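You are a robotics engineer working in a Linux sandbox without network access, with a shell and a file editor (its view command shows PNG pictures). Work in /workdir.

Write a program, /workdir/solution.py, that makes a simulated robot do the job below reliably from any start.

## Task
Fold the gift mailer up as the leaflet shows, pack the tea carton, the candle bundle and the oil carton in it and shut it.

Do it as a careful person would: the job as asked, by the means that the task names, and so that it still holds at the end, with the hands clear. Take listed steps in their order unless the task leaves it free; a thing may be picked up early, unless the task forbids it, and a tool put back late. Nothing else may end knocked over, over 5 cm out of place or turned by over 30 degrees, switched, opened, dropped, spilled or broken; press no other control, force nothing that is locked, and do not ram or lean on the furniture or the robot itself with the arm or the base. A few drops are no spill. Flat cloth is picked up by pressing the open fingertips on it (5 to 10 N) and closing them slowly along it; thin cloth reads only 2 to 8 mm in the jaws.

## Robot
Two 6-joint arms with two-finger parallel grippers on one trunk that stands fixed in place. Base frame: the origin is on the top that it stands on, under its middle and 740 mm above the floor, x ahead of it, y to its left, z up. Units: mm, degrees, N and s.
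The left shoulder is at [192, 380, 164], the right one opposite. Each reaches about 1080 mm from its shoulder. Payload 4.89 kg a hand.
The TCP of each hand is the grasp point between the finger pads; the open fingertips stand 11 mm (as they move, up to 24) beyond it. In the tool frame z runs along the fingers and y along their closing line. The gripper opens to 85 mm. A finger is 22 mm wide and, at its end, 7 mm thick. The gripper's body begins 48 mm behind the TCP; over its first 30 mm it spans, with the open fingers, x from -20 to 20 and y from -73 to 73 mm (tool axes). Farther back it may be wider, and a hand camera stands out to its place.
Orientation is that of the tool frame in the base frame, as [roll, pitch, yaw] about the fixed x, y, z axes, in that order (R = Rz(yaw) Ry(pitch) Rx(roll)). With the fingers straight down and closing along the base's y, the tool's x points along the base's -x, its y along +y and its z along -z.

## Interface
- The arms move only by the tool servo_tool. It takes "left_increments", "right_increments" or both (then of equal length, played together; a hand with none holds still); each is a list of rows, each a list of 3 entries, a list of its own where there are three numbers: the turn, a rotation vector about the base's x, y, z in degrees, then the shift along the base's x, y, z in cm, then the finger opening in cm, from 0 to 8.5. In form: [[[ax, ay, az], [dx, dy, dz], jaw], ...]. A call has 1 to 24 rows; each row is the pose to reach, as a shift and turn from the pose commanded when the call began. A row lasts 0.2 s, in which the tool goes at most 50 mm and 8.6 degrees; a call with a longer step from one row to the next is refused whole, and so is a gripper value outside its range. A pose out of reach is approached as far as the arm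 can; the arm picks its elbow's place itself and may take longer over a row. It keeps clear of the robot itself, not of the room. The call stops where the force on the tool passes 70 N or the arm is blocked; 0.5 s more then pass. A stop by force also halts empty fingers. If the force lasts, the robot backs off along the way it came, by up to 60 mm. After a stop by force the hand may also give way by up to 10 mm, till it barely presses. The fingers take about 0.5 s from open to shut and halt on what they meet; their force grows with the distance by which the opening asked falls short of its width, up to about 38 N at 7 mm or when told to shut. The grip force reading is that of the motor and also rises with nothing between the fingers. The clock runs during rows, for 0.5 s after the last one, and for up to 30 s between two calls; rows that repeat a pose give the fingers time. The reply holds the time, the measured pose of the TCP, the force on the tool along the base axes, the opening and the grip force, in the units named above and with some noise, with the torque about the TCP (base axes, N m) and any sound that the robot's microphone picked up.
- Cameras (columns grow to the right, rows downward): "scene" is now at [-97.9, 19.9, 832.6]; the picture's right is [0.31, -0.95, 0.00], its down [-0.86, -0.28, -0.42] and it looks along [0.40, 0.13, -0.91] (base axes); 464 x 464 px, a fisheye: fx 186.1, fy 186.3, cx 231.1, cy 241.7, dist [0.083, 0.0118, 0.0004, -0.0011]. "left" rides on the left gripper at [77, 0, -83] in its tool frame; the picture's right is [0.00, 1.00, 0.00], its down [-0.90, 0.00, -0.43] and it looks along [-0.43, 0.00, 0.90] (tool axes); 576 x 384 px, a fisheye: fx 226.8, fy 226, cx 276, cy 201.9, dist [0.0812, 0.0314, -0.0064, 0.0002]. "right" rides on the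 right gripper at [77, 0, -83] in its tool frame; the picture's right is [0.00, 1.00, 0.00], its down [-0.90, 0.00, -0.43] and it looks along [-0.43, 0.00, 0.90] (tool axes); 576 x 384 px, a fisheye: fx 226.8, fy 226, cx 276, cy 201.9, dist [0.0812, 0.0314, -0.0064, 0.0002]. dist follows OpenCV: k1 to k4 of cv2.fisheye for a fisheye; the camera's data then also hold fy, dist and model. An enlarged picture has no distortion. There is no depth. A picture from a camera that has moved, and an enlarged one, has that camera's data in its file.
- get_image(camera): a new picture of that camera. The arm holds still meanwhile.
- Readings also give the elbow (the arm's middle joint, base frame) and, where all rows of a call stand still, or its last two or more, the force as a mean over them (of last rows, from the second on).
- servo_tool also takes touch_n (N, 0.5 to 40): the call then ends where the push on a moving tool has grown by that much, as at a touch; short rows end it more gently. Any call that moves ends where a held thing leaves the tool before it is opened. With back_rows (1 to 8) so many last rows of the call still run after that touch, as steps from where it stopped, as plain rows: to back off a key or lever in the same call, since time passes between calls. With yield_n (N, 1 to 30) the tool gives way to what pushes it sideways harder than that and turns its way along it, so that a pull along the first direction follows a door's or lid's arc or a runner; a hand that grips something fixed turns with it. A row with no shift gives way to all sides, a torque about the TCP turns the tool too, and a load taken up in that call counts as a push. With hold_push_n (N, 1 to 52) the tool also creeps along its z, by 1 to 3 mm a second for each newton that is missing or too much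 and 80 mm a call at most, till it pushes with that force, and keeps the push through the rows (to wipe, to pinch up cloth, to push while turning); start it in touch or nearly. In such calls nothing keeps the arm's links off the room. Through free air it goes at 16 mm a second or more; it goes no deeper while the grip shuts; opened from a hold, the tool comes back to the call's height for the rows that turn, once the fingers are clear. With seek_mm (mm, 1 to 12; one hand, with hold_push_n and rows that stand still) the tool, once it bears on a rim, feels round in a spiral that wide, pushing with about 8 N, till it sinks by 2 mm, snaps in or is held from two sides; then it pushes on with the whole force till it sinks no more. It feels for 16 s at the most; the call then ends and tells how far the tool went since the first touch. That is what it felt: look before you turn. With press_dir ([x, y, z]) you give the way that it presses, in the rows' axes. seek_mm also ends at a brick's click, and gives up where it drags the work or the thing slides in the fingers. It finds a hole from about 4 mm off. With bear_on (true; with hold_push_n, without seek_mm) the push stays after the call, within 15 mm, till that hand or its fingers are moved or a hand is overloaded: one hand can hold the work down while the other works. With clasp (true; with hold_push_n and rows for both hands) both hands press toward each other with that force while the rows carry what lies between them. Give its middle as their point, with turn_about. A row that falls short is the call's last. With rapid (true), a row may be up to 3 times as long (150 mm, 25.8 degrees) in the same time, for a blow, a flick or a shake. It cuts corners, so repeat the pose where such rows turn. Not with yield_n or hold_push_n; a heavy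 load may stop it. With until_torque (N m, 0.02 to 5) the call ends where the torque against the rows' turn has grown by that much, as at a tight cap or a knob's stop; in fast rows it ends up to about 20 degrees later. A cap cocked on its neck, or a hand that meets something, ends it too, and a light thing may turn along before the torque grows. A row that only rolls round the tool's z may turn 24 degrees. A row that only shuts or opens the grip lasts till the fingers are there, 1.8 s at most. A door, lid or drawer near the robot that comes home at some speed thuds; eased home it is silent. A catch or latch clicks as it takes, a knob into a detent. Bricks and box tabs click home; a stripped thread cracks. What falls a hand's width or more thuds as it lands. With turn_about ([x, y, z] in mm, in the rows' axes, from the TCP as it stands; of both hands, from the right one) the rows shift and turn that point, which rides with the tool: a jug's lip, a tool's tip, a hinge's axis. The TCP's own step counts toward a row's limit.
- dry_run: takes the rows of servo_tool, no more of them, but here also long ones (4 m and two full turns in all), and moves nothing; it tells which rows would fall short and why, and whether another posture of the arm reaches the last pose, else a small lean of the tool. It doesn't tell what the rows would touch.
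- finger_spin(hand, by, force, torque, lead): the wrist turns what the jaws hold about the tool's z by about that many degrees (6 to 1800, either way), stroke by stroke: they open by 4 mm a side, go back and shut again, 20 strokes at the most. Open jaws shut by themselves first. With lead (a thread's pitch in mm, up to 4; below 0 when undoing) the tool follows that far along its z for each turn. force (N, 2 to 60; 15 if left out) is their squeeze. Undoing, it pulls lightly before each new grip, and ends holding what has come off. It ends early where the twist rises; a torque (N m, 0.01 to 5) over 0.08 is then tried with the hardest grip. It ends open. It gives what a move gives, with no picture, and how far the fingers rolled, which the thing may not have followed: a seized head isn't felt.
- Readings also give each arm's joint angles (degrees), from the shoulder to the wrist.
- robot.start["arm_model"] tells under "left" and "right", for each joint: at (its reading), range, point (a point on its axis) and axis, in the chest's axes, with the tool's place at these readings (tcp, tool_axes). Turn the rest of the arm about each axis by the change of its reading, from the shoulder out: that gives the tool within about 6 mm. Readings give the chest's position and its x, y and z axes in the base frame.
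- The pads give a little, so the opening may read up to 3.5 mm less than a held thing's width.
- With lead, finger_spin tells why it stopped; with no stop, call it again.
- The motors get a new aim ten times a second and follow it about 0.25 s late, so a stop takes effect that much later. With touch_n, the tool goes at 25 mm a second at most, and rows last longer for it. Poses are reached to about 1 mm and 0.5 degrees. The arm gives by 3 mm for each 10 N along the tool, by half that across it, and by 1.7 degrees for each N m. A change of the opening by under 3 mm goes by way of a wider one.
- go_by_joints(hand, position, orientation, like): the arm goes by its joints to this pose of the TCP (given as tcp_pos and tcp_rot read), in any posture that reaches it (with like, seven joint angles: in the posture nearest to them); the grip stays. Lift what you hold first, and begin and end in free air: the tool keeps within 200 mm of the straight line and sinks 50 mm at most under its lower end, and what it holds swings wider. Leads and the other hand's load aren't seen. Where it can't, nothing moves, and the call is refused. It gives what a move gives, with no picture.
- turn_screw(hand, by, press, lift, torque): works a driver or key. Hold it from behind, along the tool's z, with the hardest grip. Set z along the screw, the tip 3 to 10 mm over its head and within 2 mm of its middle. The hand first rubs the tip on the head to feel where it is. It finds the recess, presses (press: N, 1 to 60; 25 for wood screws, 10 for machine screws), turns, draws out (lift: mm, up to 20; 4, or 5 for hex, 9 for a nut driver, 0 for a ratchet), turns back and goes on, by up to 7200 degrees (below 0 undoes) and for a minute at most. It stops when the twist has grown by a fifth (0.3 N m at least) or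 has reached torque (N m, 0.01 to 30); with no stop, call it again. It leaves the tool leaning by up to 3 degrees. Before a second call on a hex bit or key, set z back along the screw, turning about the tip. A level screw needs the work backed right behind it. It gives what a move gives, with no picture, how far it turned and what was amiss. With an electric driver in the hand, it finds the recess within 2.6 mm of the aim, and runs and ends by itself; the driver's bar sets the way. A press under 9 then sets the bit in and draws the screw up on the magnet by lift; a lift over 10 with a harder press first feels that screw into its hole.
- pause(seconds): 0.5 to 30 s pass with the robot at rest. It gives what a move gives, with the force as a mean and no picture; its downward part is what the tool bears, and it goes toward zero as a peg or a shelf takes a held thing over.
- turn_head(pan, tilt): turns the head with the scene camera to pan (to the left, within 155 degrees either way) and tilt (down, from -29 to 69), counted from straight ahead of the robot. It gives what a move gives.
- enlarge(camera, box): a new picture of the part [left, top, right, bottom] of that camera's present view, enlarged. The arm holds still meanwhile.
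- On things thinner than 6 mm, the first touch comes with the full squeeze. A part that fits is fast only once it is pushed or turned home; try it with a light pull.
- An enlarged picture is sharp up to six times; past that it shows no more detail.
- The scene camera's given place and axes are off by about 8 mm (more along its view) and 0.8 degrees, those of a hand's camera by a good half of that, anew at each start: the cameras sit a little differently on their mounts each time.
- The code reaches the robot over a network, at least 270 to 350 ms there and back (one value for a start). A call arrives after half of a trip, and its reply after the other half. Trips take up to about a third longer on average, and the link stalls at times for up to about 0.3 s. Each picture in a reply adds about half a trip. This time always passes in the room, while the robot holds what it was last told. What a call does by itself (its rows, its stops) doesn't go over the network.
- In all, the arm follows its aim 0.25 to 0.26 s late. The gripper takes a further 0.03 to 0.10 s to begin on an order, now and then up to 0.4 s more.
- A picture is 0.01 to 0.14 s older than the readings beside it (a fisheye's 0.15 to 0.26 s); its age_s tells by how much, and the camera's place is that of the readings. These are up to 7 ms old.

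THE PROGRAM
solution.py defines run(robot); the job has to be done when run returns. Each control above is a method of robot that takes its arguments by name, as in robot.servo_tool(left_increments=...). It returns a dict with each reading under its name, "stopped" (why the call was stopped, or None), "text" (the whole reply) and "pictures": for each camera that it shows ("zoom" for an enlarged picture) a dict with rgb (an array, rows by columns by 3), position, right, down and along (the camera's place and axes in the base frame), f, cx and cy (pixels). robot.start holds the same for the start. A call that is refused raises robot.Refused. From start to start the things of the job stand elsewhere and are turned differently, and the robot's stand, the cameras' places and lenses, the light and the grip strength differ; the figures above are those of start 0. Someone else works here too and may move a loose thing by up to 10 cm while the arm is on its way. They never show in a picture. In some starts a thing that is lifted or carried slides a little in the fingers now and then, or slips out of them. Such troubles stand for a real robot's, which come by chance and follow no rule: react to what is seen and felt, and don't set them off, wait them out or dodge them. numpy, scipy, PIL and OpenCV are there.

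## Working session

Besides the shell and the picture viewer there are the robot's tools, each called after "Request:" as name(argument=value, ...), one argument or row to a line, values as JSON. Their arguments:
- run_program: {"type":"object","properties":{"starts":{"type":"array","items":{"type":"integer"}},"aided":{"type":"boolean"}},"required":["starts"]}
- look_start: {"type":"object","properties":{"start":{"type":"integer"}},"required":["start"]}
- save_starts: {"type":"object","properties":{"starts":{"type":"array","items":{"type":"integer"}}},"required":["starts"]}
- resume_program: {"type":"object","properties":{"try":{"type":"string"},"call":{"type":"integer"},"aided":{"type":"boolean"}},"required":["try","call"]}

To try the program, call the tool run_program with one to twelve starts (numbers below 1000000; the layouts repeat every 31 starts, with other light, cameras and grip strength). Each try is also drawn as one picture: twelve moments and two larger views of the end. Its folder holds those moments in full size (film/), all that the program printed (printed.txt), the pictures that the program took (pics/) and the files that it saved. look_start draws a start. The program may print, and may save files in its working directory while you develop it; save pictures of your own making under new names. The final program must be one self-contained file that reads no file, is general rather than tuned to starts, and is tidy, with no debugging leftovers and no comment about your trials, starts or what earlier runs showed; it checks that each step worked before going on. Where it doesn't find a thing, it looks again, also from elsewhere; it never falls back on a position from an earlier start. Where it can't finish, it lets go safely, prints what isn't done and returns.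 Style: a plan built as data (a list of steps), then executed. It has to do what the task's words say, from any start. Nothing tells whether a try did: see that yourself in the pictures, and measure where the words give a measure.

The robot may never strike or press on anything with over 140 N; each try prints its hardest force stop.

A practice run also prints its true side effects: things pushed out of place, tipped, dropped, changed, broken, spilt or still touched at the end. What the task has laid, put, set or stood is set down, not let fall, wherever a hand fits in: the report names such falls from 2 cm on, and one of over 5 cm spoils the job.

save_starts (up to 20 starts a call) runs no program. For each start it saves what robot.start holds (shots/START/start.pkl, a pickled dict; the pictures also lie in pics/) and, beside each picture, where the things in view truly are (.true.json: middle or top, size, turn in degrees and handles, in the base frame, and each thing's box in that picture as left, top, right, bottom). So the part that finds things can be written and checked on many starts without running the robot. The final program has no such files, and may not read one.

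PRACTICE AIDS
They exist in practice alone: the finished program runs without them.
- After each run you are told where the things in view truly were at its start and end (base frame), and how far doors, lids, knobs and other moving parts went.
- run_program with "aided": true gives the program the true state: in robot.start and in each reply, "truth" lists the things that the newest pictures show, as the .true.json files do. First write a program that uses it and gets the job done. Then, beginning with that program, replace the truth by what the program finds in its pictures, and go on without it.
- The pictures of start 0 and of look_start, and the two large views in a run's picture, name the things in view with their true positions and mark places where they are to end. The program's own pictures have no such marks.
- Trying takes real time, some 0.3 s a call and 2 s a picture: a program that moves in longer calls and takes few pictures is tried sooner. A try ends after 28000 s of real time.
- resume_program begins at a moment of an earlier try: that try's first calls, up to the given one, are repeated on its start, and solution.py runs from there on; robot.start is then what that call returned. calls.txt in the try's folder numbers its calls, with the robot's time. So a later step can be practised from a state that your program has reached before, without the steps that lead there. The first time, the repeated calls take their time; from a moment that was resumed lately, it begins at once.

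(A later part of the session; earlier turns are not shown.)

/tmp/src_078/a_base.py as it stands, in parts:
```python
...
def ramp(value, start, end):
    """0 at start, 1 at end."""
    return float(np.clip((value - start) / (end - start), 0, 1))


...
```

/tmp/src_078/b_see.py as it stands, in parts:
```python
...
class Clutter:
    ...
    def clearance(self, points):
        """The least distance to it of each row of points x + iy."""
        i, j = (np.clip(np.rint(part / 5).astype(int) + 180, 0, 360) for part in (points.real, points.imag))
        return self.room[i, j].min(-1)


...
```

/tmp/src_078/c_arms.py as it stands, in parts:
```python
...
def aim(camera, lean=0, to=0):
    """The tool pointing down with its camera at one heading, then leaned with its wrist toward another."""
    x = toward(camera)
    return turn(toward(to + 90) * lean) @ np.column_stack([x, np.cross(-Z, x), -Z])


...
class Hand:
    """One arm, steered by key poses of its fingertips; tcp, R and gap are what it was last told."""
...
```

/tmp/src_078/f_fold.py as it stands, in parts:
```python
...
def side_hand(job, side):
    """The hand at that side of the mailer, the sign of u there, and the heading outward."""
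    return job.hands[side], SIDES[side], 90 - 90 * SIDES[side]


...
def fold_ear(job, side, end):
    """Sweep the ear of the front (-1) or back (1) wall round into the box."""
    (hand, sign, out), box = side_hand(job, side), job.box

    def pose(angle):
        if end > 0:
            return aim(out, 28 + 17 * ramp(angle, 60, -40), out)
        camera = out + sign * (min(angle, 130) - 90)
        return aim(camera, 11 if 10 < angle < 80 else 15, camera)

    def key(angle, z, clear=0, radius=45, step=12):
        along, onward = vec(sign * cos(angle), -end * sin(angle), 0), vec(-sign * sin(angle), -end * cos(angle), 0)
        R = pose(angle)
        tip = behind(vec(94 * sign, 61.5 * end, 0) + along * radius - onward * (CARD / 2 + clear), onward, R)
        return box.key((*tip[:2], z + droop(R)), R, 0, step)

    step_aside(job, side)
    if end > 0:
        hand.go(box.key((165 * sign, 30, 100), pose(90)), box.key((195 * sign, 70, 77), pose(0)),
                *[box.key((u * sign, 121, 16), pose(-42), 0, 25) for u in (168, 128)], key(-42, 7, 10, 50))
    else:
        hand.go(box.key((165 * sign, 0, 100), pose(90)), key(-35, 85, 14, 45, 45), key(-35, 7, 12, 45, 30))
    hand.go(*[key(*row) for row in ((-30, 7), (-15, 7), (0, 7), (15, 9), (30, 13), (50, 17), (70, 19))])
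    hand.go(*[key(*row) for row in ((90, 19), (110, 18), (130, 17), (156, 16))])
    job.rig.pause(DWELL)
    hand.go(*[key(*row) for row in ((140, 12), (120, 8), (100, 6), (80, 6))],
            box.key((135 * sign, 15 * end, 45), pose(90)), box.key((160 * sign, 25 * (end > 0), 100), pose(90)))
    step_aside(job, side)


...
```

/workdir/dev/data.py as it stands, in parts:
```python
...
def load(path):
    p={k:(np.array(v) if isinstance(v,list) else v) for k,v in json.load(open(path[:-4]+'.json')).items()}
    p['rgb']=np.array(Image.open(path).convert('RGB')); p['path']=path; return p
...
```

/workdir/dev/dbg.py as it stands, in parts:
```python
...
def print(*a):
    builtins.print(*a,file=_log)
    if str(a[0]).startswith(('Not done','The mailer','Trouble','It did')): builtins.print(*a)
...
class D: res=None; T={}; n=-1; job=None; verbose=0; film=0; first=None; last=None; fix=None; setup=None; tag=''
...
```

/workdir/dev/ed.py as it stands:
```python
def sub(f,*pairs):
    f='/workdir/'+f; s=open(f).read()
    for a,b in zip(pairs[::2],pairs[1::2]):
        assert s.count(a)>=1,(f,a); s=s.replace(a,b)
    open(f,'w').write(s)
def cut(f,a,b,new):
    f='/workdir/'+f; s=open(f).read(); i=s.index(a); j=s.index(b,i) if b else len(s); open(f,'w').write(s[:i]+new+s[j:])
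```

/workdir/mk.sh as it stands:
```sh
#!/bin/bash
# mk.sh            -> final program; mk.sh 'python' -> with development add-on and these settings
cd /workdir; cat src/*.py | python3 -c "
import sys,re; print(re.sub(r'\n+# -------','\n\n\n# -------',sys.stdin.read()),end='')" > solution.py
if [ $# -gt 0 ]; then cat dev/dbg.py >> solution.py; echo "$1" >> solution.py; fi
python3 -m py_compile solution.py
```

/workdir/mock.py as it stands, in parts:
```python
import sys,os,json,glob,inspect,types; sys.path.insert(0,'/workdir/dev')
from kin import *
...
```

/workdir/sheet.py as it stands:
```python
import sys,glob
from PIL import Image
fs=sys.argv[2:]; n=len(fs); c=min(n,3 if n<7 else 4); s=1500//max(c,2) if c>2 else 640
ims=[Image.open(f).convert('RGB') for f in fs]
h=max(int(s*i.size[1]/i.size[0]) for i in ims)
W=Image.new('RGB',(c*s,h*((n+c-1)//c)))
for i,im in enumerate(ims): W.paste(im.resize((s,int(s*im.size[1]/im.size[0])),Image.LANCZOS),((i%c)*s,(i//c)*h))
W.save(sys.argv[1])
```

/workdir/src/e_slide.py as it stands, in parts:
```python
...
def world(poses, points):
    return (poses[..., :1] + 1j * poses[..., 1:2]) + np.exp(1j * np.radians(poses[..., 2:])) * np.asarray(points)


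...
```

Request:
resume_program(
  try="078_start39",
  call=165,
  aided=true,
)

```text
start 39: the program ran to its end; ended at 456 s after 12 calls; force stops 1, the hardest at 70 N; side effects: none; picture: runs/081_start39/film.png
truly, at the start (base frame, mm): gift mailer middle [266.0, 335.0, 2.0], turned 73.0 degrees; tea carton middle [38.0, 762.0, 18.0], turned 73.0 degrees; gift mailer inside top [262.0, 336.0, 3.0], turned 73.0 degrees; candle bundle middle [189.0, 709.0, 18.0], turned 68.0 degrees; oil carton middle [114.0, 735.0, 20.0], turned 73.0 degrees; order board middle [118.0, 734.0, 4.0], turned 71.0 degrees; gift mailer left front ear middle [319.0, 190.0, 2.0], turned to -0.0 degrees (shut 90.0, open 0.0); gift mailer left inner wall middle [204.0, 138.0, 2.0], turned to 0.0 degrees (shut 90.0, open 0.0); gift mailer left wall top middle [215.0, 173.0, 2.0], turned to 0.0 degrees (shut 90.0, open 0.0); gift mailer front wall middle [356.0, 307.0, 2.0], turned to 0.0 degrees (shut 90.0, open 0.0); gift mailer left outer wall middle [226.0, 209.0, 2.0], turned to 0.0 degrees (shut 90.0, open 0.0); gift mailer right lid wing middle [118.0, 499.0, 2.0], turned to 0.0 degrees (shut 90.0, open 0.0); gift mailer right inner wall middle [327.0, 532.0, 2.0], turned to 0.0 degrees (shut 90.0, open 0.0)
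truly, at the end (base frame, mm): gift mailer middle [315.0, -8.0, 2.0], turned -90.0 degrees; tea carton middle [38.0, 762.0, 18.0], turned 73.0 degrees; gift mailer inside top [319.0, -8.0, 3.0], turned -90.0 degrees; candle bundle middle [189.0, 709.0, 18.0], turned 68.0 degrees; oil carton middle [114.0, 735.0, 20.0], turned 73.0 degrees; order board middle [118.0, 734.0, 4.0], turned 71.0 degrees
truly, parts that move: gift mailer left front ear turns from 90 (shut) to 0 (open) degrees: -0 at the start, -27.9 to -0 on the way, -12.5 at the end; gift mailer left inner wall turns from 90 (shut) to 0 (open) degrees: 0 at the start, 0 to 0 on the way, 0 at the end; gift mailer left wall top turns from 90 (shut) to 0 (open) degrees: 0 at the start, -0.1 to 0 on the way, 0 at the end; gift mailer front wall turns from 90 (shut) to 0 (open) degrees: 0 at the start, 0 to 147.1 on the way, 80.8 at the end; gift mailer left outer wall turns from 90 (shut) to 0 (open) degrees: 0 at the start, 0 to 0.1 on the way, 0 at the end; gift mailer right lid wing turns from 90 (shut) to 0 (open) degrees: 0 at the start, -1.3 to 0.1 on the way, -1.2 at the end; gift mailer right inner wall turns from 90 (shut) to 0 (open) degrees: 0 at the start, 0 to 0 on the way, 0 at the end; gift mailer right wall top turns from 90 (shut) to 0 (open) degrees: 0 at the start, -0.1 to 0.1 on the way, 0.1 at the end
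Trouble while trying to fold the left back ear in: stopped in row 10 (right hand): the force on the tool passed its limit at 70 N (the readings are from after the stop).
The mailer is folded, packed and shut.
```

```bash
cd /workdir; cut -c1-170 runs/080*/log.txt; cut -c1-170 runs/081*/log.txt
```

```text
[1] t=573 ok resume 
  [2] L:-229,-1,190 F(0,1,-0) g0  | 316,0,y-90 B82 F81 LFE-12 L-35 RBE74 RFE89
  [3] L:-117,112,16 F(-4,2,3) g0  | 316,0,y-90 B91 LBE-41
  [4] L:-121,26,24 F(-2,-0,0) g0  | 316,0,y-90 LBE68
  [5] L:-64,36,21 F(-1,1,1) g0  | 316,0,y-90 B75 LBE150
  [7] L:-160,25,100 F(-0,-0,0) g0  | 316,0,y-89 LBE88
  [8] L:-231,-0,189 F(-1,1,0) g0  | 316,0,y-89 
  [9] look1 err [-0.6, 0.4, -0.6] [82] | 316,0,y-89 
[9] t=601 ok fold the left back ear in 
The mailer is folded, packed and shut.
  [10] L:-789,41,301 F(0,-1,0) g0  | 316,0,y-89 
  [11] R:45,-1,175 F(0,-1,-0) g0  | 316,-1,y-89 T12
  [12] R:789,28,300 F(-1,1,-0) g0  | 316,-1,y-89 
[1] t=414 ok resume 
  [2] L:-229,-1,193 F(1,-0,0) g0  | 316,-1,y-90 B76 F81 LFE-13 L-34 RBE69 RFE89
  [3] L:-118,117,21 F(-10,19,12) g0  | 311,-4,y-87 B90 LBE-67
  [4] L:-120,26,25 F(-2,1,0) g0  | 303,-7,y-80 LBE35
  [5] L:-66,34,23 F(-17,-1,-3) g0  | 316,-9,y-89 B83 LBE142 LG83
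  [7] STOP row 10 (right hand): the force on the tool passed l[-114, 21, 17]F[-1, 0, 0] r[34, 6, 7]F[0, 0, 0]
  [7] L:-114,21,17 F(-1,-0,-0) g0 touch | 315,-8,y-90 B89 LBE83 LG49
Trouble while trying to fold the left back ear in: stopped in row 10 (right hand): the force on the tool passed its limit at 70 N (the readings are from after the stop).
  [8] L:-133,19,189 F(0,-0,0) g0  | 315,-8,y-90 
  [9] L:-789,36,301 F(0,-1,-0) g0  | 315,-8,y-90 
  [10] R:47,5,189 F(-0,0,-0) g0  | 315,-8,y-90 T12
  [11] R:790,33,299 F(0,0,0) g0  | 315,-8,y-90 
  [12] look1 err [-0.4, 0.2, 0.3] [82] | 315,-8,y-90 
[12] t=455 ok fold the left back ear in 
The mailer is folded, packed and shut.
```

```bash
cd /workdir; grep -n "end > 0" -A3 /tmp/src_073b/f_fold.py | head -40; cat > /tmp/split.py <<'E'
_go=Hand.go
def go(self,*keys,**k):
    if D.n<D.upto and len(keys)>1 and self.name==D.hand and D.n>=D.since:
        for key in keys: r=_go(self,key,**k)
        return r
    return _go(self,*keys,**k)
Hand.go=go
E
python3 dev/rs.py "D.verbose=1; D.film=170; TRIES=1; D.upto=8; D.since=2; D.hand='left'
$(cat /tmp/split.py)" "078_start39:165:fold the left back:fold the left back:RIGHT_HOLD"
```

```text
154:        if end > 0:
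155-            low = ramp(angle, 60, -40)
156-            return aim(out + 25 * low * sign, 28 + 17 * low, out + 25 * low * sign)
157-        camera = out + sign * (min(angle, 130) - 90)
--
167:    if end > 0:
168-        hand.go(box.key((165 * sign, 30, 100), pose(90)), key(0, 70, 0, 100, 45), key(-40, 12, 0, 95, 30),
169-                key(-42, 8, 12, 80, 20), key(-42, 7, 10, 50))
170-    else:
--
176:            box.key((135 * sign, 15 * end, 45), pose(90)), box.key((160 * sign, 25 * (end > 0), 100), pose(90)))
177-    step_aside(job, side)
178-
179-
```

Request:
resume_program(
  try="078_start39",
  call=165,
  aided=true,
)

```text
start 39: the program ran to its end; ended at 451 s after 23 calls; force stops 1, the hardest at 70 N; side effects: none; picture: runs/082_start39/film.png
truly, at the start (base frame, mm): gift mailer middle [266.0, 335.0, 2.0], turned 73.0 degrees; tea carton middle [38.0, 762.0, 18.0], turned 73.0 degrees; gift mailer inside top [262.0, 336.0, 3.0], turned 73.0 degrees; candle bundle middle [189.0, 709.0, 18.0], turned 68.0 degrees; oil carton middle [114.0, 735.0, 20.0], turned 73.0 degrees; order board middle [118.0, 734.0, 4.0], turned 71.0 degrees; gift mailer left front ear middle [319.0, 190.0, 2.0], turned to -0.0 degrees (shut 90.0, open 0.0); gift mailer left inner wall middle [204.0, 138.0, 2.0], turned to 0.0 degrees (shut 90.0, open 0.0); gift mailer left wall top middle [215.0, 173.0, 2.0], turned to 0.0 degrees (shut 90.0, open 0.0); gift mailer front wall middle [356.0, 307.0, 2.0], turned to 0.0 degrees (shut 90.0, open 0.0); gift mailer left outer wall middle [226.0, 209.0, 2.0], turned to 0.0 degrees (shut 90.0, open 0.0); gift mailer right lid wing middle [118.0, 499.0, 2.0], turned to 0.0 degrees (shut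 90.0, open 0.0); gift mailer right inner wall middle [327.0, 532.0, 2.0], turned to 0.0 degrees (shut 90.0, open 0.0)
truly, at the end (base frame, mm): gift mailer middle [311.0, -3.0, 2.0], turned -86.0 degrees; tea carton middle [38.0, 762.0, 18.0], turned 73.0 degrees; gift mailer inside top [315.0, -3.0, 3.0], turned -86.0 degrees; candle bundle middle [189.0, 709.0, 18.0], turned 68.0 degrees; oil carton middle [114.0, 735.0, 20.0], turned 73.0 degrees; order board middle [118.0, 734.0, 4.0], turned 71.0 degrees
truly, parts that move: gift mailer left front ear turns from 90 (shut) to 0 (open) degrees: -0 at the start, -12.6 to -0 on the way, -12.6 at the end; gift mailer left inner wall turns from 90 (shut) to 0 (open) degrees: 0 at the start, -0.1 to 0 on the way, -0.1 at the end; gift mailer left wall top turns from 90 (shut) to 0 (open) degrees: 0 at the start, -0.1 to 0 on the way, -0.1 at the end; gift mailer front wall turns from 90 (shut) to 0 (open) degrees: 0 at the start, 0 to 80.8 on the way, 80.8 at the end; gift mailer left outer wall turns from 90 (shut) to 0 (open) degrees: 0 at the start, 0 to 0.1 on the way, 0.1 at the end; gift mailer right lid wing turns from 90 (shut) to 0 (open) degrees: 0 at the start, -1.2 to 0 on the way, -1.2 at the end; gift mailer right inner wall turns from 90 (shut) to 0 (open) degrees: 0 at the start, 0 to 0 on the way, 0 at the end; gift mailer right front ear turns from 90 (shut) to 0 (open) degrees: 88.8 at the start, 88.6 to 88.8 on the way, 88.6 at the end
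Trouble while trying to fold the left back ear in: stopped in row 4 (right hand): the force on the tool passed its limit at 70 N (the readings are from after the stop).
Not done: fold the left back ear in.
```

```bash
cd /workdir; cut -c1-170 runs/082*/log.txt; ls runs/082*/pics/*.png | tr '\n' ' '
```

```text
[1] t=414 ok resume 
  [3] L:-229,-1,193 F(1,-0,0) g0  | 316,-1,y-90 B76 F81 LFE-13 L-34 RBE69 RFE89
  [5] L:-165,29,102 F(0,0,0) g0  | 316,-1,y-90 LBE-42
  [7] L:-196,70,79 F(1,1,0) g0  | 316,-1,y-90 
  [9] L:-167,120,17 F(-0,-0,0) g0  | 316,-1,y-90 
  [11] L:-129,125,18 F(-7,8,4) g0  | 316,-1,y-90 B80 LBE-49
  [13] L:-120,118,21 F(-10,19,10) g0  | 312,-3,y-88 B90 LBE-62
  [14] STOP row 4 (right hand): the force on the tool passed  l[-127, 98, 18]F[0, 0, 0] r[32, 1, 7]F[-1, 0, 1]
  [15] L:-127,98,18 F(-0,0,0) g0 touch | 311,-3,y-86 LBE-33
Trouble while trying to fold the left back ear in: stopped in row 4 (right hand): the force on the tool passed its limit at 70 N (the readings are from after the stop).
  [17] L:-154,97,189 F(0,0,-1) g0  | 311,-3,y-86 T12
  [19] L:-793,33,299 F(0,-0,0) g0  | 311,-3,y-86 
  [21] R:44,-0,189 F(-0,-0,0) g0  | 311,-3,y-86 
  [23] R:790,34,302 F(1,-0,1) g0  | 311,-3,y-86 
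[23] t=451 FAILED fold the left back ear in 
Not done: fold the left back ear in.
runs/082_start39/pics/204_zoom.png runs/082_start39/pics/205_scene.png runs/082_start39/pics/207_zoom.png runs/082_start39/pics/209_zoom.png runs/082_start39/pics/211_zoom.png runs/082_start39/pics/213_zoom.png runs/082_start39/pics/215_zoom.png runs/082_start39/pics/217_zoom.png runs/082_start39/pics/219_zoom.png runs/082_start39/pics/221_zoom.png runs/082_start39/pics/224_zoom.png runs/082_start39/pics/226_zoom.png runs/082_start39/pics/228_zoom.png 
```

```bash
cd /workdir; python3 sheet.py /tmp/s.png runs/082*/pics/{207,213,215,217}_zoom.png; python3 -c "
from PIL import Image; print(Image.open('/tmp/s.png').size)"
```

```text
(1500, 1000)
```

View /tmp/s.png

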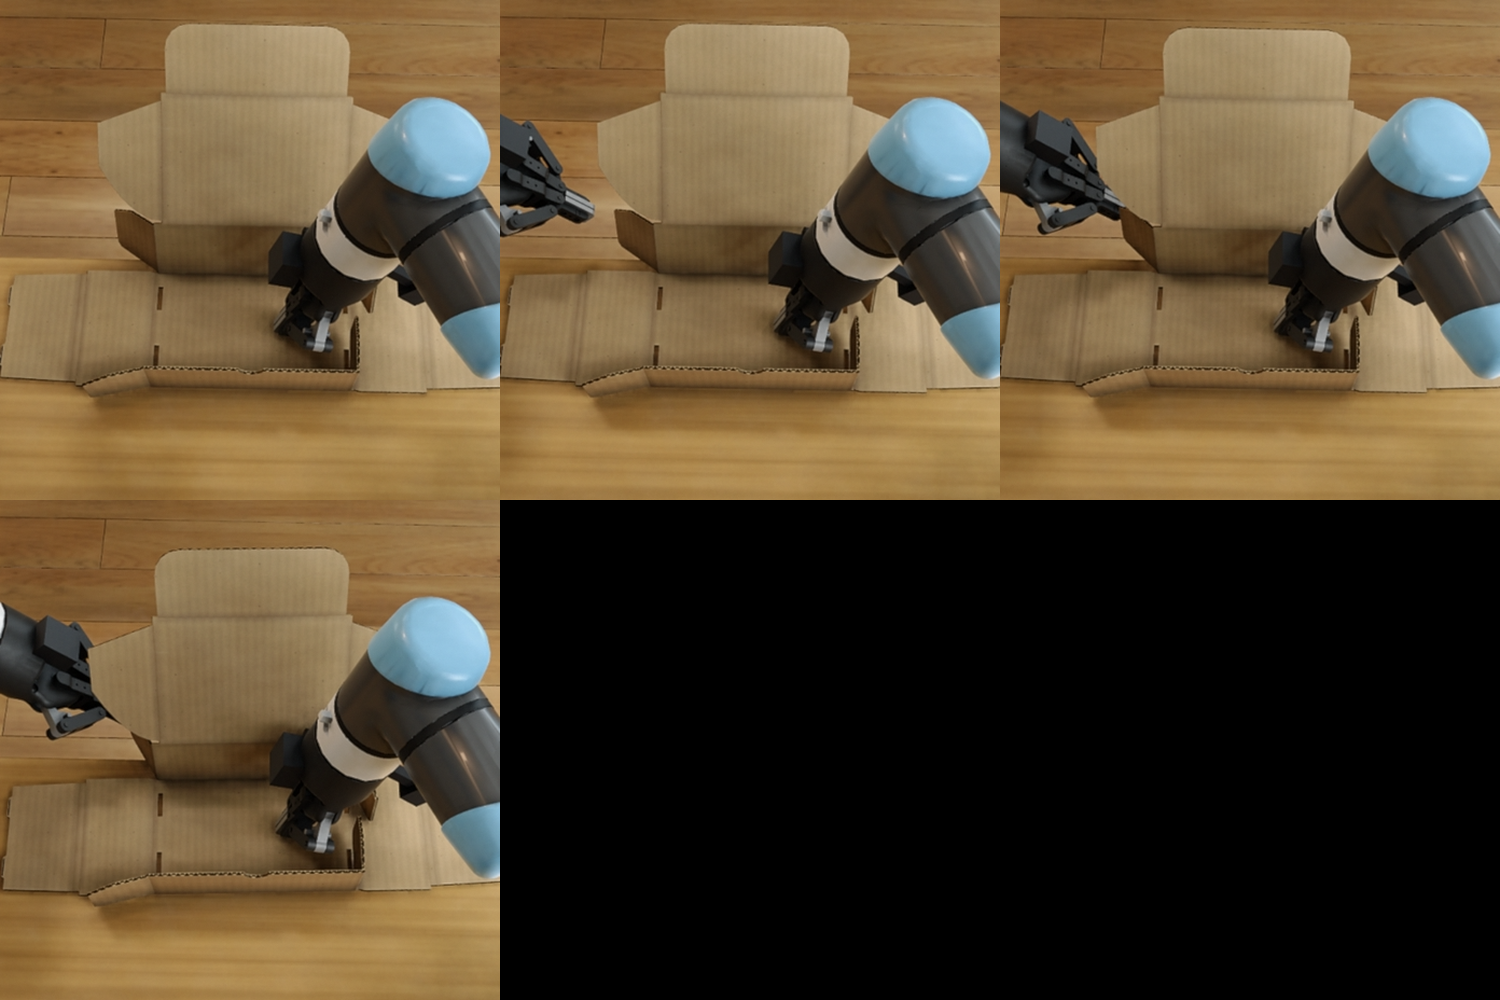

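```bash
cd /workdir; cat > /tmp/e.py <<'E'
import sys; sys.path.insert(0,'/workdir/dev')
from ed import *
sub('src/f_fold.py','''*[box.key((u * sign, 121, 16), pose(-42), 0, 25) for u in (168, 128)], key(-42, 7, 10, 50))''','''*[box.key((u * sign, 131, 16), pose(-42), 0, 25) for u in (168, 130)])''')
E
python3 /tmp/e.py; ./mk.sh; cat mock.py | head -120; for s in 22 6 24; do Q=12 python3 mock.py $s 2>&1 | tail -12 | cut -c1-170; done
```

```text
import sys,os,json,glob,inspect,types; sys.path.insert(0,'/workdir/dev')
from kin import *
S=types.ModuleType('S'); exec(''.join(open(f).read() for f in sorted(glob.glob('/workdir/src/*.py'))),S.__dict__)
n=int(sys.argv[1]); st=pickle.load(open(f'/workdir/shots/{n}/start.pkl','rb'))
q={h:np.array(st[h+'_joint angles'])[[0,1,3,4,5,6]] for h in ('left','right')}
T={t['name']:t for c in ('scene','left','right') for t in json.load(open(f'/workdir/shots/{n}/pics/000_{c}.true.json'))['things']}
fr=lambda t:S.Frame(*t['centre'][:2],t['yaw']); B=fr(T['gift mailer']); Mock.flip=B.c[1]<0; Mock.item=False; Mock.Refused=KeyError
Mock.leaf={22:(-295,125,400),6:(-413,7,458),24:(-415,5,435)}.get(n)
Mock.where=staticmethod(lambda:'/'.join([f.function for f in inspect.stack() if f.filename=='<string>' and f.function not in('call','play','go','<lambda>','run','carry_out')][::-1]))
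m=Mock(q,[])
def look(self,states=({},)):
    if self.box is None: self.box=B
    self.angles.update(states[-1]); return states[-1]
S.Job.look=look; S.Job.look_round=lambda s,pan=0:setattr(s,'wide',S.View(st['pictures']['scene'])); S.Job.view=S.Job.close_view=lambda *a:None
S.fingertips_seen=lambda *a:None; S.camera_fix=lambda s:(np.zeros(6),np.zeros(8))
S.find_item=lambda v,it,c,*a:(fr(T[it.name]),1.) if abs(fr(T[it.name]).c[1]-c[1])<400 else (S.Frame(*(S.Job.me.box(it.place.c))[:2],it.place.yaw-90),1.)
init=S.Job.__init__
def i2(s,r): init(s,r); S.Job.me=s
S.Job.__init__=i2
class C(S.Clutter):
    def __init__(s,v,goods):
        x,y=np.meshgrid(s.CELLS,s.CELLS,indexing='ij'); import cv2
        b=((x>Mock.leaf[2])&(y>Mock.leaf[0])&(y<Mock.leaf[1]) if Mock.flip else (x<min(-85,S.world(B.row,S.CORNERS).real.min()-20))&(y>150)).astype(np.uint8)
        h=cv2.convexHull(np.rint(goods[:,1::-1]/5+180).astype(np.int32)); cv2.polylines(cv2.fillConvexPoly(b,h,1),[h],True,1,10)
        s.room=5*(cv2.distanceTransform(1-b,2,5)-cv2.distanceTransform(b,2,5))
S.Clutter=C
inc=S.Hand.increment
def inc2(s,tcp,R,gap):
    d=(tcp-s.tcp)*(1,1,0); s.f=40*S.Z-(0 if "push" in Mock.where().split("/") else 10)*d/(np.linalg.norm(d)+1e-9); return inc(s,tcp,R,gap)
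S.Hand.increment=inc2; S.Hand.force=property(lambda s:s.f)
pp=S.plan_push
def p2(*a):
    r=pp(*a); print('push',*r); return r
S.plan_push=p2
pk=S.pick
def pk2(*a): Mock.item=True; return pk(*a)
S.pick=pk2
if len(sys.argv)>2: exec(sys.argv[2])
S.run(m); print('t',round(m.t))
   !! 214 raise_side: right elbow 0
   !! 215 roll_side: right elbow 1
Traceback (most recent call last):
  File "/workdir/mock.py", line 39, in <module>
    S.run(m); print('t',round(m.t))
    ~~~~~^^^
  File "<string>", line 1694, in run
  File "<string>", line 1679, in carry_out
  File "<string>", line 1615, in <lambda>
  File "<string>", line 1443, in put_in
  File "<string>", line 1420, in off_centre
AttributeError: 'NoneType' object has no attribute 'eye'
push left (70-128j) 90 256.0
   !! 124 fold_ear: right.palm-leaflet 9
Traceback (most recent call last):
  File "/workdir/mock.py", line 39, in <module>
    S.run(m); print('t',round(m.t))
    ~~~~~^^^
  File "<string>", line 1694, in run
  File "<string>", line 1679, in carry_out
  File "<string>", line 1615, in <lambda>
  File "<string>", line 1443, in put_in
  File "<string>", line 1420, in off_centre
AttributeError: 'NoneType' object has no attribute 'eye'
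push left (70-128j) 90 192.0
   !! 129 fold_ear: right.palm-leaflet 7
Traceback (most recent call last):
  File "/workdir/mock.py", line 39, in <module>
    S.run(m); print('t',round(m.t))
    ~~~~~^^^
  File "<string>", line 1694, in run
  File "<string>", line 1679, in carry_out
  File "<string>", line 1615, in <lambda>
  File "<string>", line 1443, in put_in
  File "<string>", line 1420, in off_centre
AttributeError: 'NoneType' object has no attribute 'eye'
```

```bash
cd /workdir; sed -i 's/^pk=S.pick/S.off_centre=lambda *a:0\npk=S.pick/' mock.py; for s in 22 6 24; do Q=12 python3 mock.py $s 2>&1 | cut -c1-170; done; grep -n -i "leaf" dev/kin.py | cut -c1-260; python3 - <<'E'
import json
for n in (6,22,24):
    for c in ('scene','left','right'):
        for t in json.load(open(f'/workdir/shots/{n}/pics/000_{c}.true.json'))['things']:
            if 'mailer' not in t['name']: print(n,c,t['name'],t['centre'],t.get('size'),t['yaw'])
E
```

```text
push right (137+171j) 147 320.0
push left (-60+311j) -90 64.0
push right (205-56j) 90 256.0
push right (-152-92j) 0 128.0
   !! 138 fold_ear: right.palm-leaflet -7, right.cam-leaflet 9, right.fin-leaflet 12
   !! 139 fold_ear: right.palm-leaflet 1, right elbow 2
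   !! 159 fold_ear: left elbow 2
   !! 170 swing_side/lift_edge/lower: left elbow 1
   !! 171 swing_side/lift_edge: left elbow 1
   !! 172 swing_side/lift_edge/press/shift: left elbow 1
   !! 173 swing_side/lift_edge/press/shift: left elbow 1
   !! 185 raise_side: left elbow 0
   !! 186 roll_side: left elbow 1
   !! 204 swing_side/lift_edge/lower: right elbow 1
   !! 205 swing_side/lift_edge: right elbow 1
   !! 206 swing_side/lift_edge/press/shift: right elbow 1
   !! 207 swing_side/lift_edge/press/shift: right elbow 1
   !! 214 raise_side: right elbow 0
   !! 215 roll_side: right elbow 1
The mailer is folded, packed and shut.
t 953
push right (152+92j) 180 224.0
push right (205-56j) 90 256.0
push left (70-128j) 90 256.0
   !! 124 fold_ear: right.palm-leaflet 9
The mailer is folded, packed and shut.
t 892
push right (146+200j) 180 320.0
push right (70-128j) 90 288.0
push left (70-128j) 90 192.0
   !! 129 fold_ear: right.palm-leaflet 7
The mailer is folded, packed and shut.
t 928
76:                        for y0,y1,x0 in (Mock.leaf,):
79:                            if d<20: note(f'{h}.{a}-leaflet',d)
6 scene tea carton [326.0, -626.0, 18.0] [104.0, 52.0, 19.0] -166.0
6 scene candle bundle [292.0, -470.0, 18.0] [110.0, 40.0, 21.0] -171.0
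6 scene oil carton [309.0, -548.0, 20.0] [78.0, 27.0, 24.0] -166.0
6 scene order board [308.0, -543.0, 4.0] [160.0, 260.0, 8.0] -168.0
6 left tea carton [326.0, -626.0, 18.0] [104.0, 52.0, 19.0] -166.0
6 left candle bundle [292.0, -470.0, 18.0] [110.0, 40.0, 21.0] -171.0
6 left oil carton [309.0, -548.0, 20.0] [78.0, 27.0, 24.0] -166.0
6 left order board [308.0, -543.0, 4.0] [160.0, 260.0, 8.0] -168.0
6 right tea carton [326.0, -626.0, 18.0] [104.0, 52.0, 19.0] -166.0
6 right candle bundle [292.0, -470.0, 18.0] [110.0, 40.0, 21.0] -171.0
6 right oil carton [309.0, -548.0, 20.0] [78.0, 27.0, 24.0] -166.0
6 right order board [308.0, -543.0, 4.0] [160.0, 260.0, 8.0] -168.0
22 scene tea carton [418.0, -441.0, 18.0] [104.0, 52.0, 19.0] -87.0
22 scene candle bundle [258.0, -443.0, 18.0] [110.0, 40.0, 21.0] -92.0
22 scene oil carton [338.0, -442.0, 20.0] [78.0, 27.0, 24.0] -87.0
22 left tea carton [418.0, -441.0, 18.0] [104.0, 52.0, 19.0] -87.0
22 left candle bundle [258.0, -443.0, 18.0] [110.0, 40.0, 21.0] -92.0
22 left oil carton [338.0, -442.0, 20.0] [78.0, 27.0, 24.0] -87.0
22 right tea carton [418.0, -441.0, 18.0] [104.0, 52.0, 19.0] -87.0
22 right candle bundle [258.0, -443.0, 18.0] [110.0, 40.0, 21.0] -92.0
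22 right oil carton [338.0, -442.0, 20.0] [78.0, 27.0, 24.0] -87.0
24 scene tea carton [232.0, -547.0, 18.0] [104.0, 52.0, 19.0] 86.0
24 scene candle bundle [391.0, -565.0, 18.0] [110.0, 40.0, 21.0] 81.0
24 scene oil carton [311.0, -556.0, 20.0] [78.0, 27.0, 24.0] 86.0
24 left tea carton [232.0, -547.0, 18.0] [104.0, 52.0, 19.0] 86.0
24 left candle bundle [391.0, -565.0, 18.0] [110.0, 40.0, 21.0] 81.0
24 left oil carton [311.0, -556.0, 20.0] [78.0, 27.0, 24.0] 86.0
24 right tea carton [232.0, -547.0, 18.0] [104.0, 52.0, 19.0] 86.0
24 right candle bundle [391.0, -565.0, 18.0] [110.0, 40.0, 21.0] 81.0
24 right oil carton [311.0, -556.0, 20.0] [78.0, 27.0, 24.0] 86.0
```

```bash
cd /workdir; cat > /tmp/e.py <<'E'
import sys; sys.path.insert(0,'/workdir/dev')
from ed import *
sub('src/f_fold.py','''*[box.key((u * sign, 131, 16), pose(-42), 0, 25) for u in (168, 130)])''','''*[box.key((u * sign, v, 16), pose(-42), 0, 25) for u, v in ((168, 121 + skew), (130, 121 + skew / 3))])''',
'''    (hand, sign, out), box = side_hand(job, side), job.box

    def pose(angle):
        if end > 0:
            return aim(out, 28 + 17 * ramp(angle, 60, -40), out)
''','''    (hand, sign, out), box = side_hand(job, side), job.box
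    # The wrist leans back behind a back ear, unless something stands there.
    skew = 25 if job.clutter.clearance(world(box.row, [190 * sign + 225j])) > 40 else 0

    def pose(angle):
        if end > 0:
            low = ramp(angle, 60, -40)
            return aim(out + skew * low * sign, 28 + 17 * low, out + skew * low * sign)
''')
E
python3 /tmp/e.py; for s in 22 6 24 8; do Q=12 python3 mock.py $s 2>&1 | grep -v "elbow [0-9]$" | cut -c1-170; done; python3 dev/rs.py "D.verbose=1; TRIES=1" "078_start39:165:fold the left back:fold the left back:RIGHT_HOLD" "078_start33:242:fold the left back:fold the left back:RIGHT_HOLD"
```

```text
push right (137+171j) 147 320.0
push left (-60+311j) -90 64.0
push right (205-56j) 90 256.0
push right (-152-92j) 0 128.0
   !! 138 fold_ear: right.palm-leaflet 1
   !! 139 fold_ear: right elbow 2, right.palm-leaflet 9
The mailer is folded, packed and shut.
t 953
push right (152+92j) 180 224.0
push right (205-56j) 90 256.0
push left (70-128j) 90 256.0
The mailer is folded, packed and shut.
t 892
push right (146+200j) 180 320.0
push right (70-128j) 90 288.0
push left (70-128j) 90 192.0
The mailer is folded, packed and shut.
t 928
push left (152-92j) 180 128.0
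push left (205+56j) 270 128.0
The mailer is folded, packed and shut.
t 850
```

Request:
resume_program(
  try="078_start39",
  call=165,
  aided=true,
)

```text
start 39: the program ran to its end; ended at 458 s after 12 calls; force stops 0; side effects: none; picture: runs/083_start39/film.png
truly, at the start (base frame, mm): gift mailer middle [266.0, 335.0, 2.0], turned 73.0 degrees; tea carton middle [38.0, 762.0, 18.0], turned 73.0 degrees; gift mailer inside top [262.0, 336.0, 3.0], turned 73.0 degrees; candle bundle middle [189.0, 709.0, 18.0], turned 68.0 degrees; oil carton middle [114.0, 735.0, 20.0], turned 73.0 degrees; order board middle [118.0, 734.0, 4.0], turned 71.0 degrees; gift mailer left front ear middle [319.0, 190.0, 2.0], turned to -0.0 degrees (shut 90.0, open 0.0); gift mailer left inner wall middle [204.0, 138.0, 2.0], turned to 0.0 degrees (shut 90.0, open 0.0); gift mailer left wall top middle [215.0, 173.0, 2.0], turned to 0.0 degrees (shut 90.0, open 0.0); gift mailer front wall middle [356.0, 307.0, 2.0], turned to 0.0 degrees (shut 90.0, open 0.0); gift mailer left outer wall middle [226.0, 209.0, 2.0], turned to 0.0 degrees (shut 90.0, open 0.0); gift mailer right lid wing middle [118.0, 499.0, 2.0], turned to 0.0 degrees (shut 90.0, open 0.0); gift mailer right inner wall middle [327.0, 532.0, 2.0], turned to 0.0 degrees (shut 90.0, open 0.0)
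truly, at the end (base frame, mm): gift mailer middle [316.0, -2.0, 2.0], turned -90.0 degrees; tea carton middle [38.0, 762.0, 18.0], turned 73.0 degrees; gift mailer inside top [320.0, -2.0, 3.0], turned -90.0 degrees; candle bundle middle [189.0, 709.0, 18.0], turned 68.0 degrees; oil carton middle [114.0, 735.0, 20.0], turned 73.0 degrees; order board middle [118.0, 734.0, 4.0], turned 71.0 degrees
truly, parts that move: gift mailer left front ear turns from 90 (shut) to 0 (open) degrees: -0 at the start, -12.6 to -0 on the way, -12.6 at the end; gift mailer left inner wall turns from 90 (shut) to 0 (open) degrees: 0 at the start, 0 to 0 on the way, -0 at the end; gift mailer left wall top turns from 90 (shut) to 0 (open) degrees: 0 at the start, 0 to 0 on the way, -0 at the end; gift mailer front wall turns from 90 (shut) to 0 (open) degrees: 0 at the start, 0 to 80.8 on the way, 80.8 at the end; gift mailer left outer wall turns from 90 (shut) to 0 (open) degrees: 0 at the start, 0 to 0 on the way, 0 at the end; gift mailer right lid wing turns from 90 (shut) to 0 (open) degrees: 0 at the start, -1.2 to 0 on the way, -1.2 at the end; gift mailer right inner wall turns from 90 (shut) to 0 (open) degrees: 0 at the start, 0 to 0 on the way, 0 at the end; gift mailer right front ear turns from 90 (shut) to 0 (open) degrees: 88.8 at the start, 88.7 to 88.8 on the way, 88.7 at the end
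The mailer is folded, packed and shut.
```

```bash
cd /workdir; cut -c1-170 runs/083*/log.txt | head -9
```

```text
[1] t=414 ok resume 
  [2] L:-229,-1,193 F(1,-0,0) g0  | 316,-1,y-90 B76 F81 LFE-13 L-34 RBE69 RFE89
  [3] L:-129,129,16 F(0,0,0) g0  | 316,-1,y-90 LBE-42
  [4] L:-122,27,25 F(0,1,0) g0  | 316,-1,y-90 B83 LBE71
  [5] L:-62,34,23 F(-1,-1,0) g0  | 316,-1,y-90 B78 LBE148
  [7] L:-160,24,100 F(0,0,-1) g0  | 316,-1,y-90 LBE87
  [8] L:-230,-1,188 F(-0,-0,1) g0  | 316,-1,y-90 
  [9] look1 err [-0.7, 0.4, 0.0] [82] | 316,-1,y-90 
[9] t=443 ok fold the left back ear in 
```

```bash
cd /workdir; ./mk.sh 'pass'
```

```text
(no output)
```

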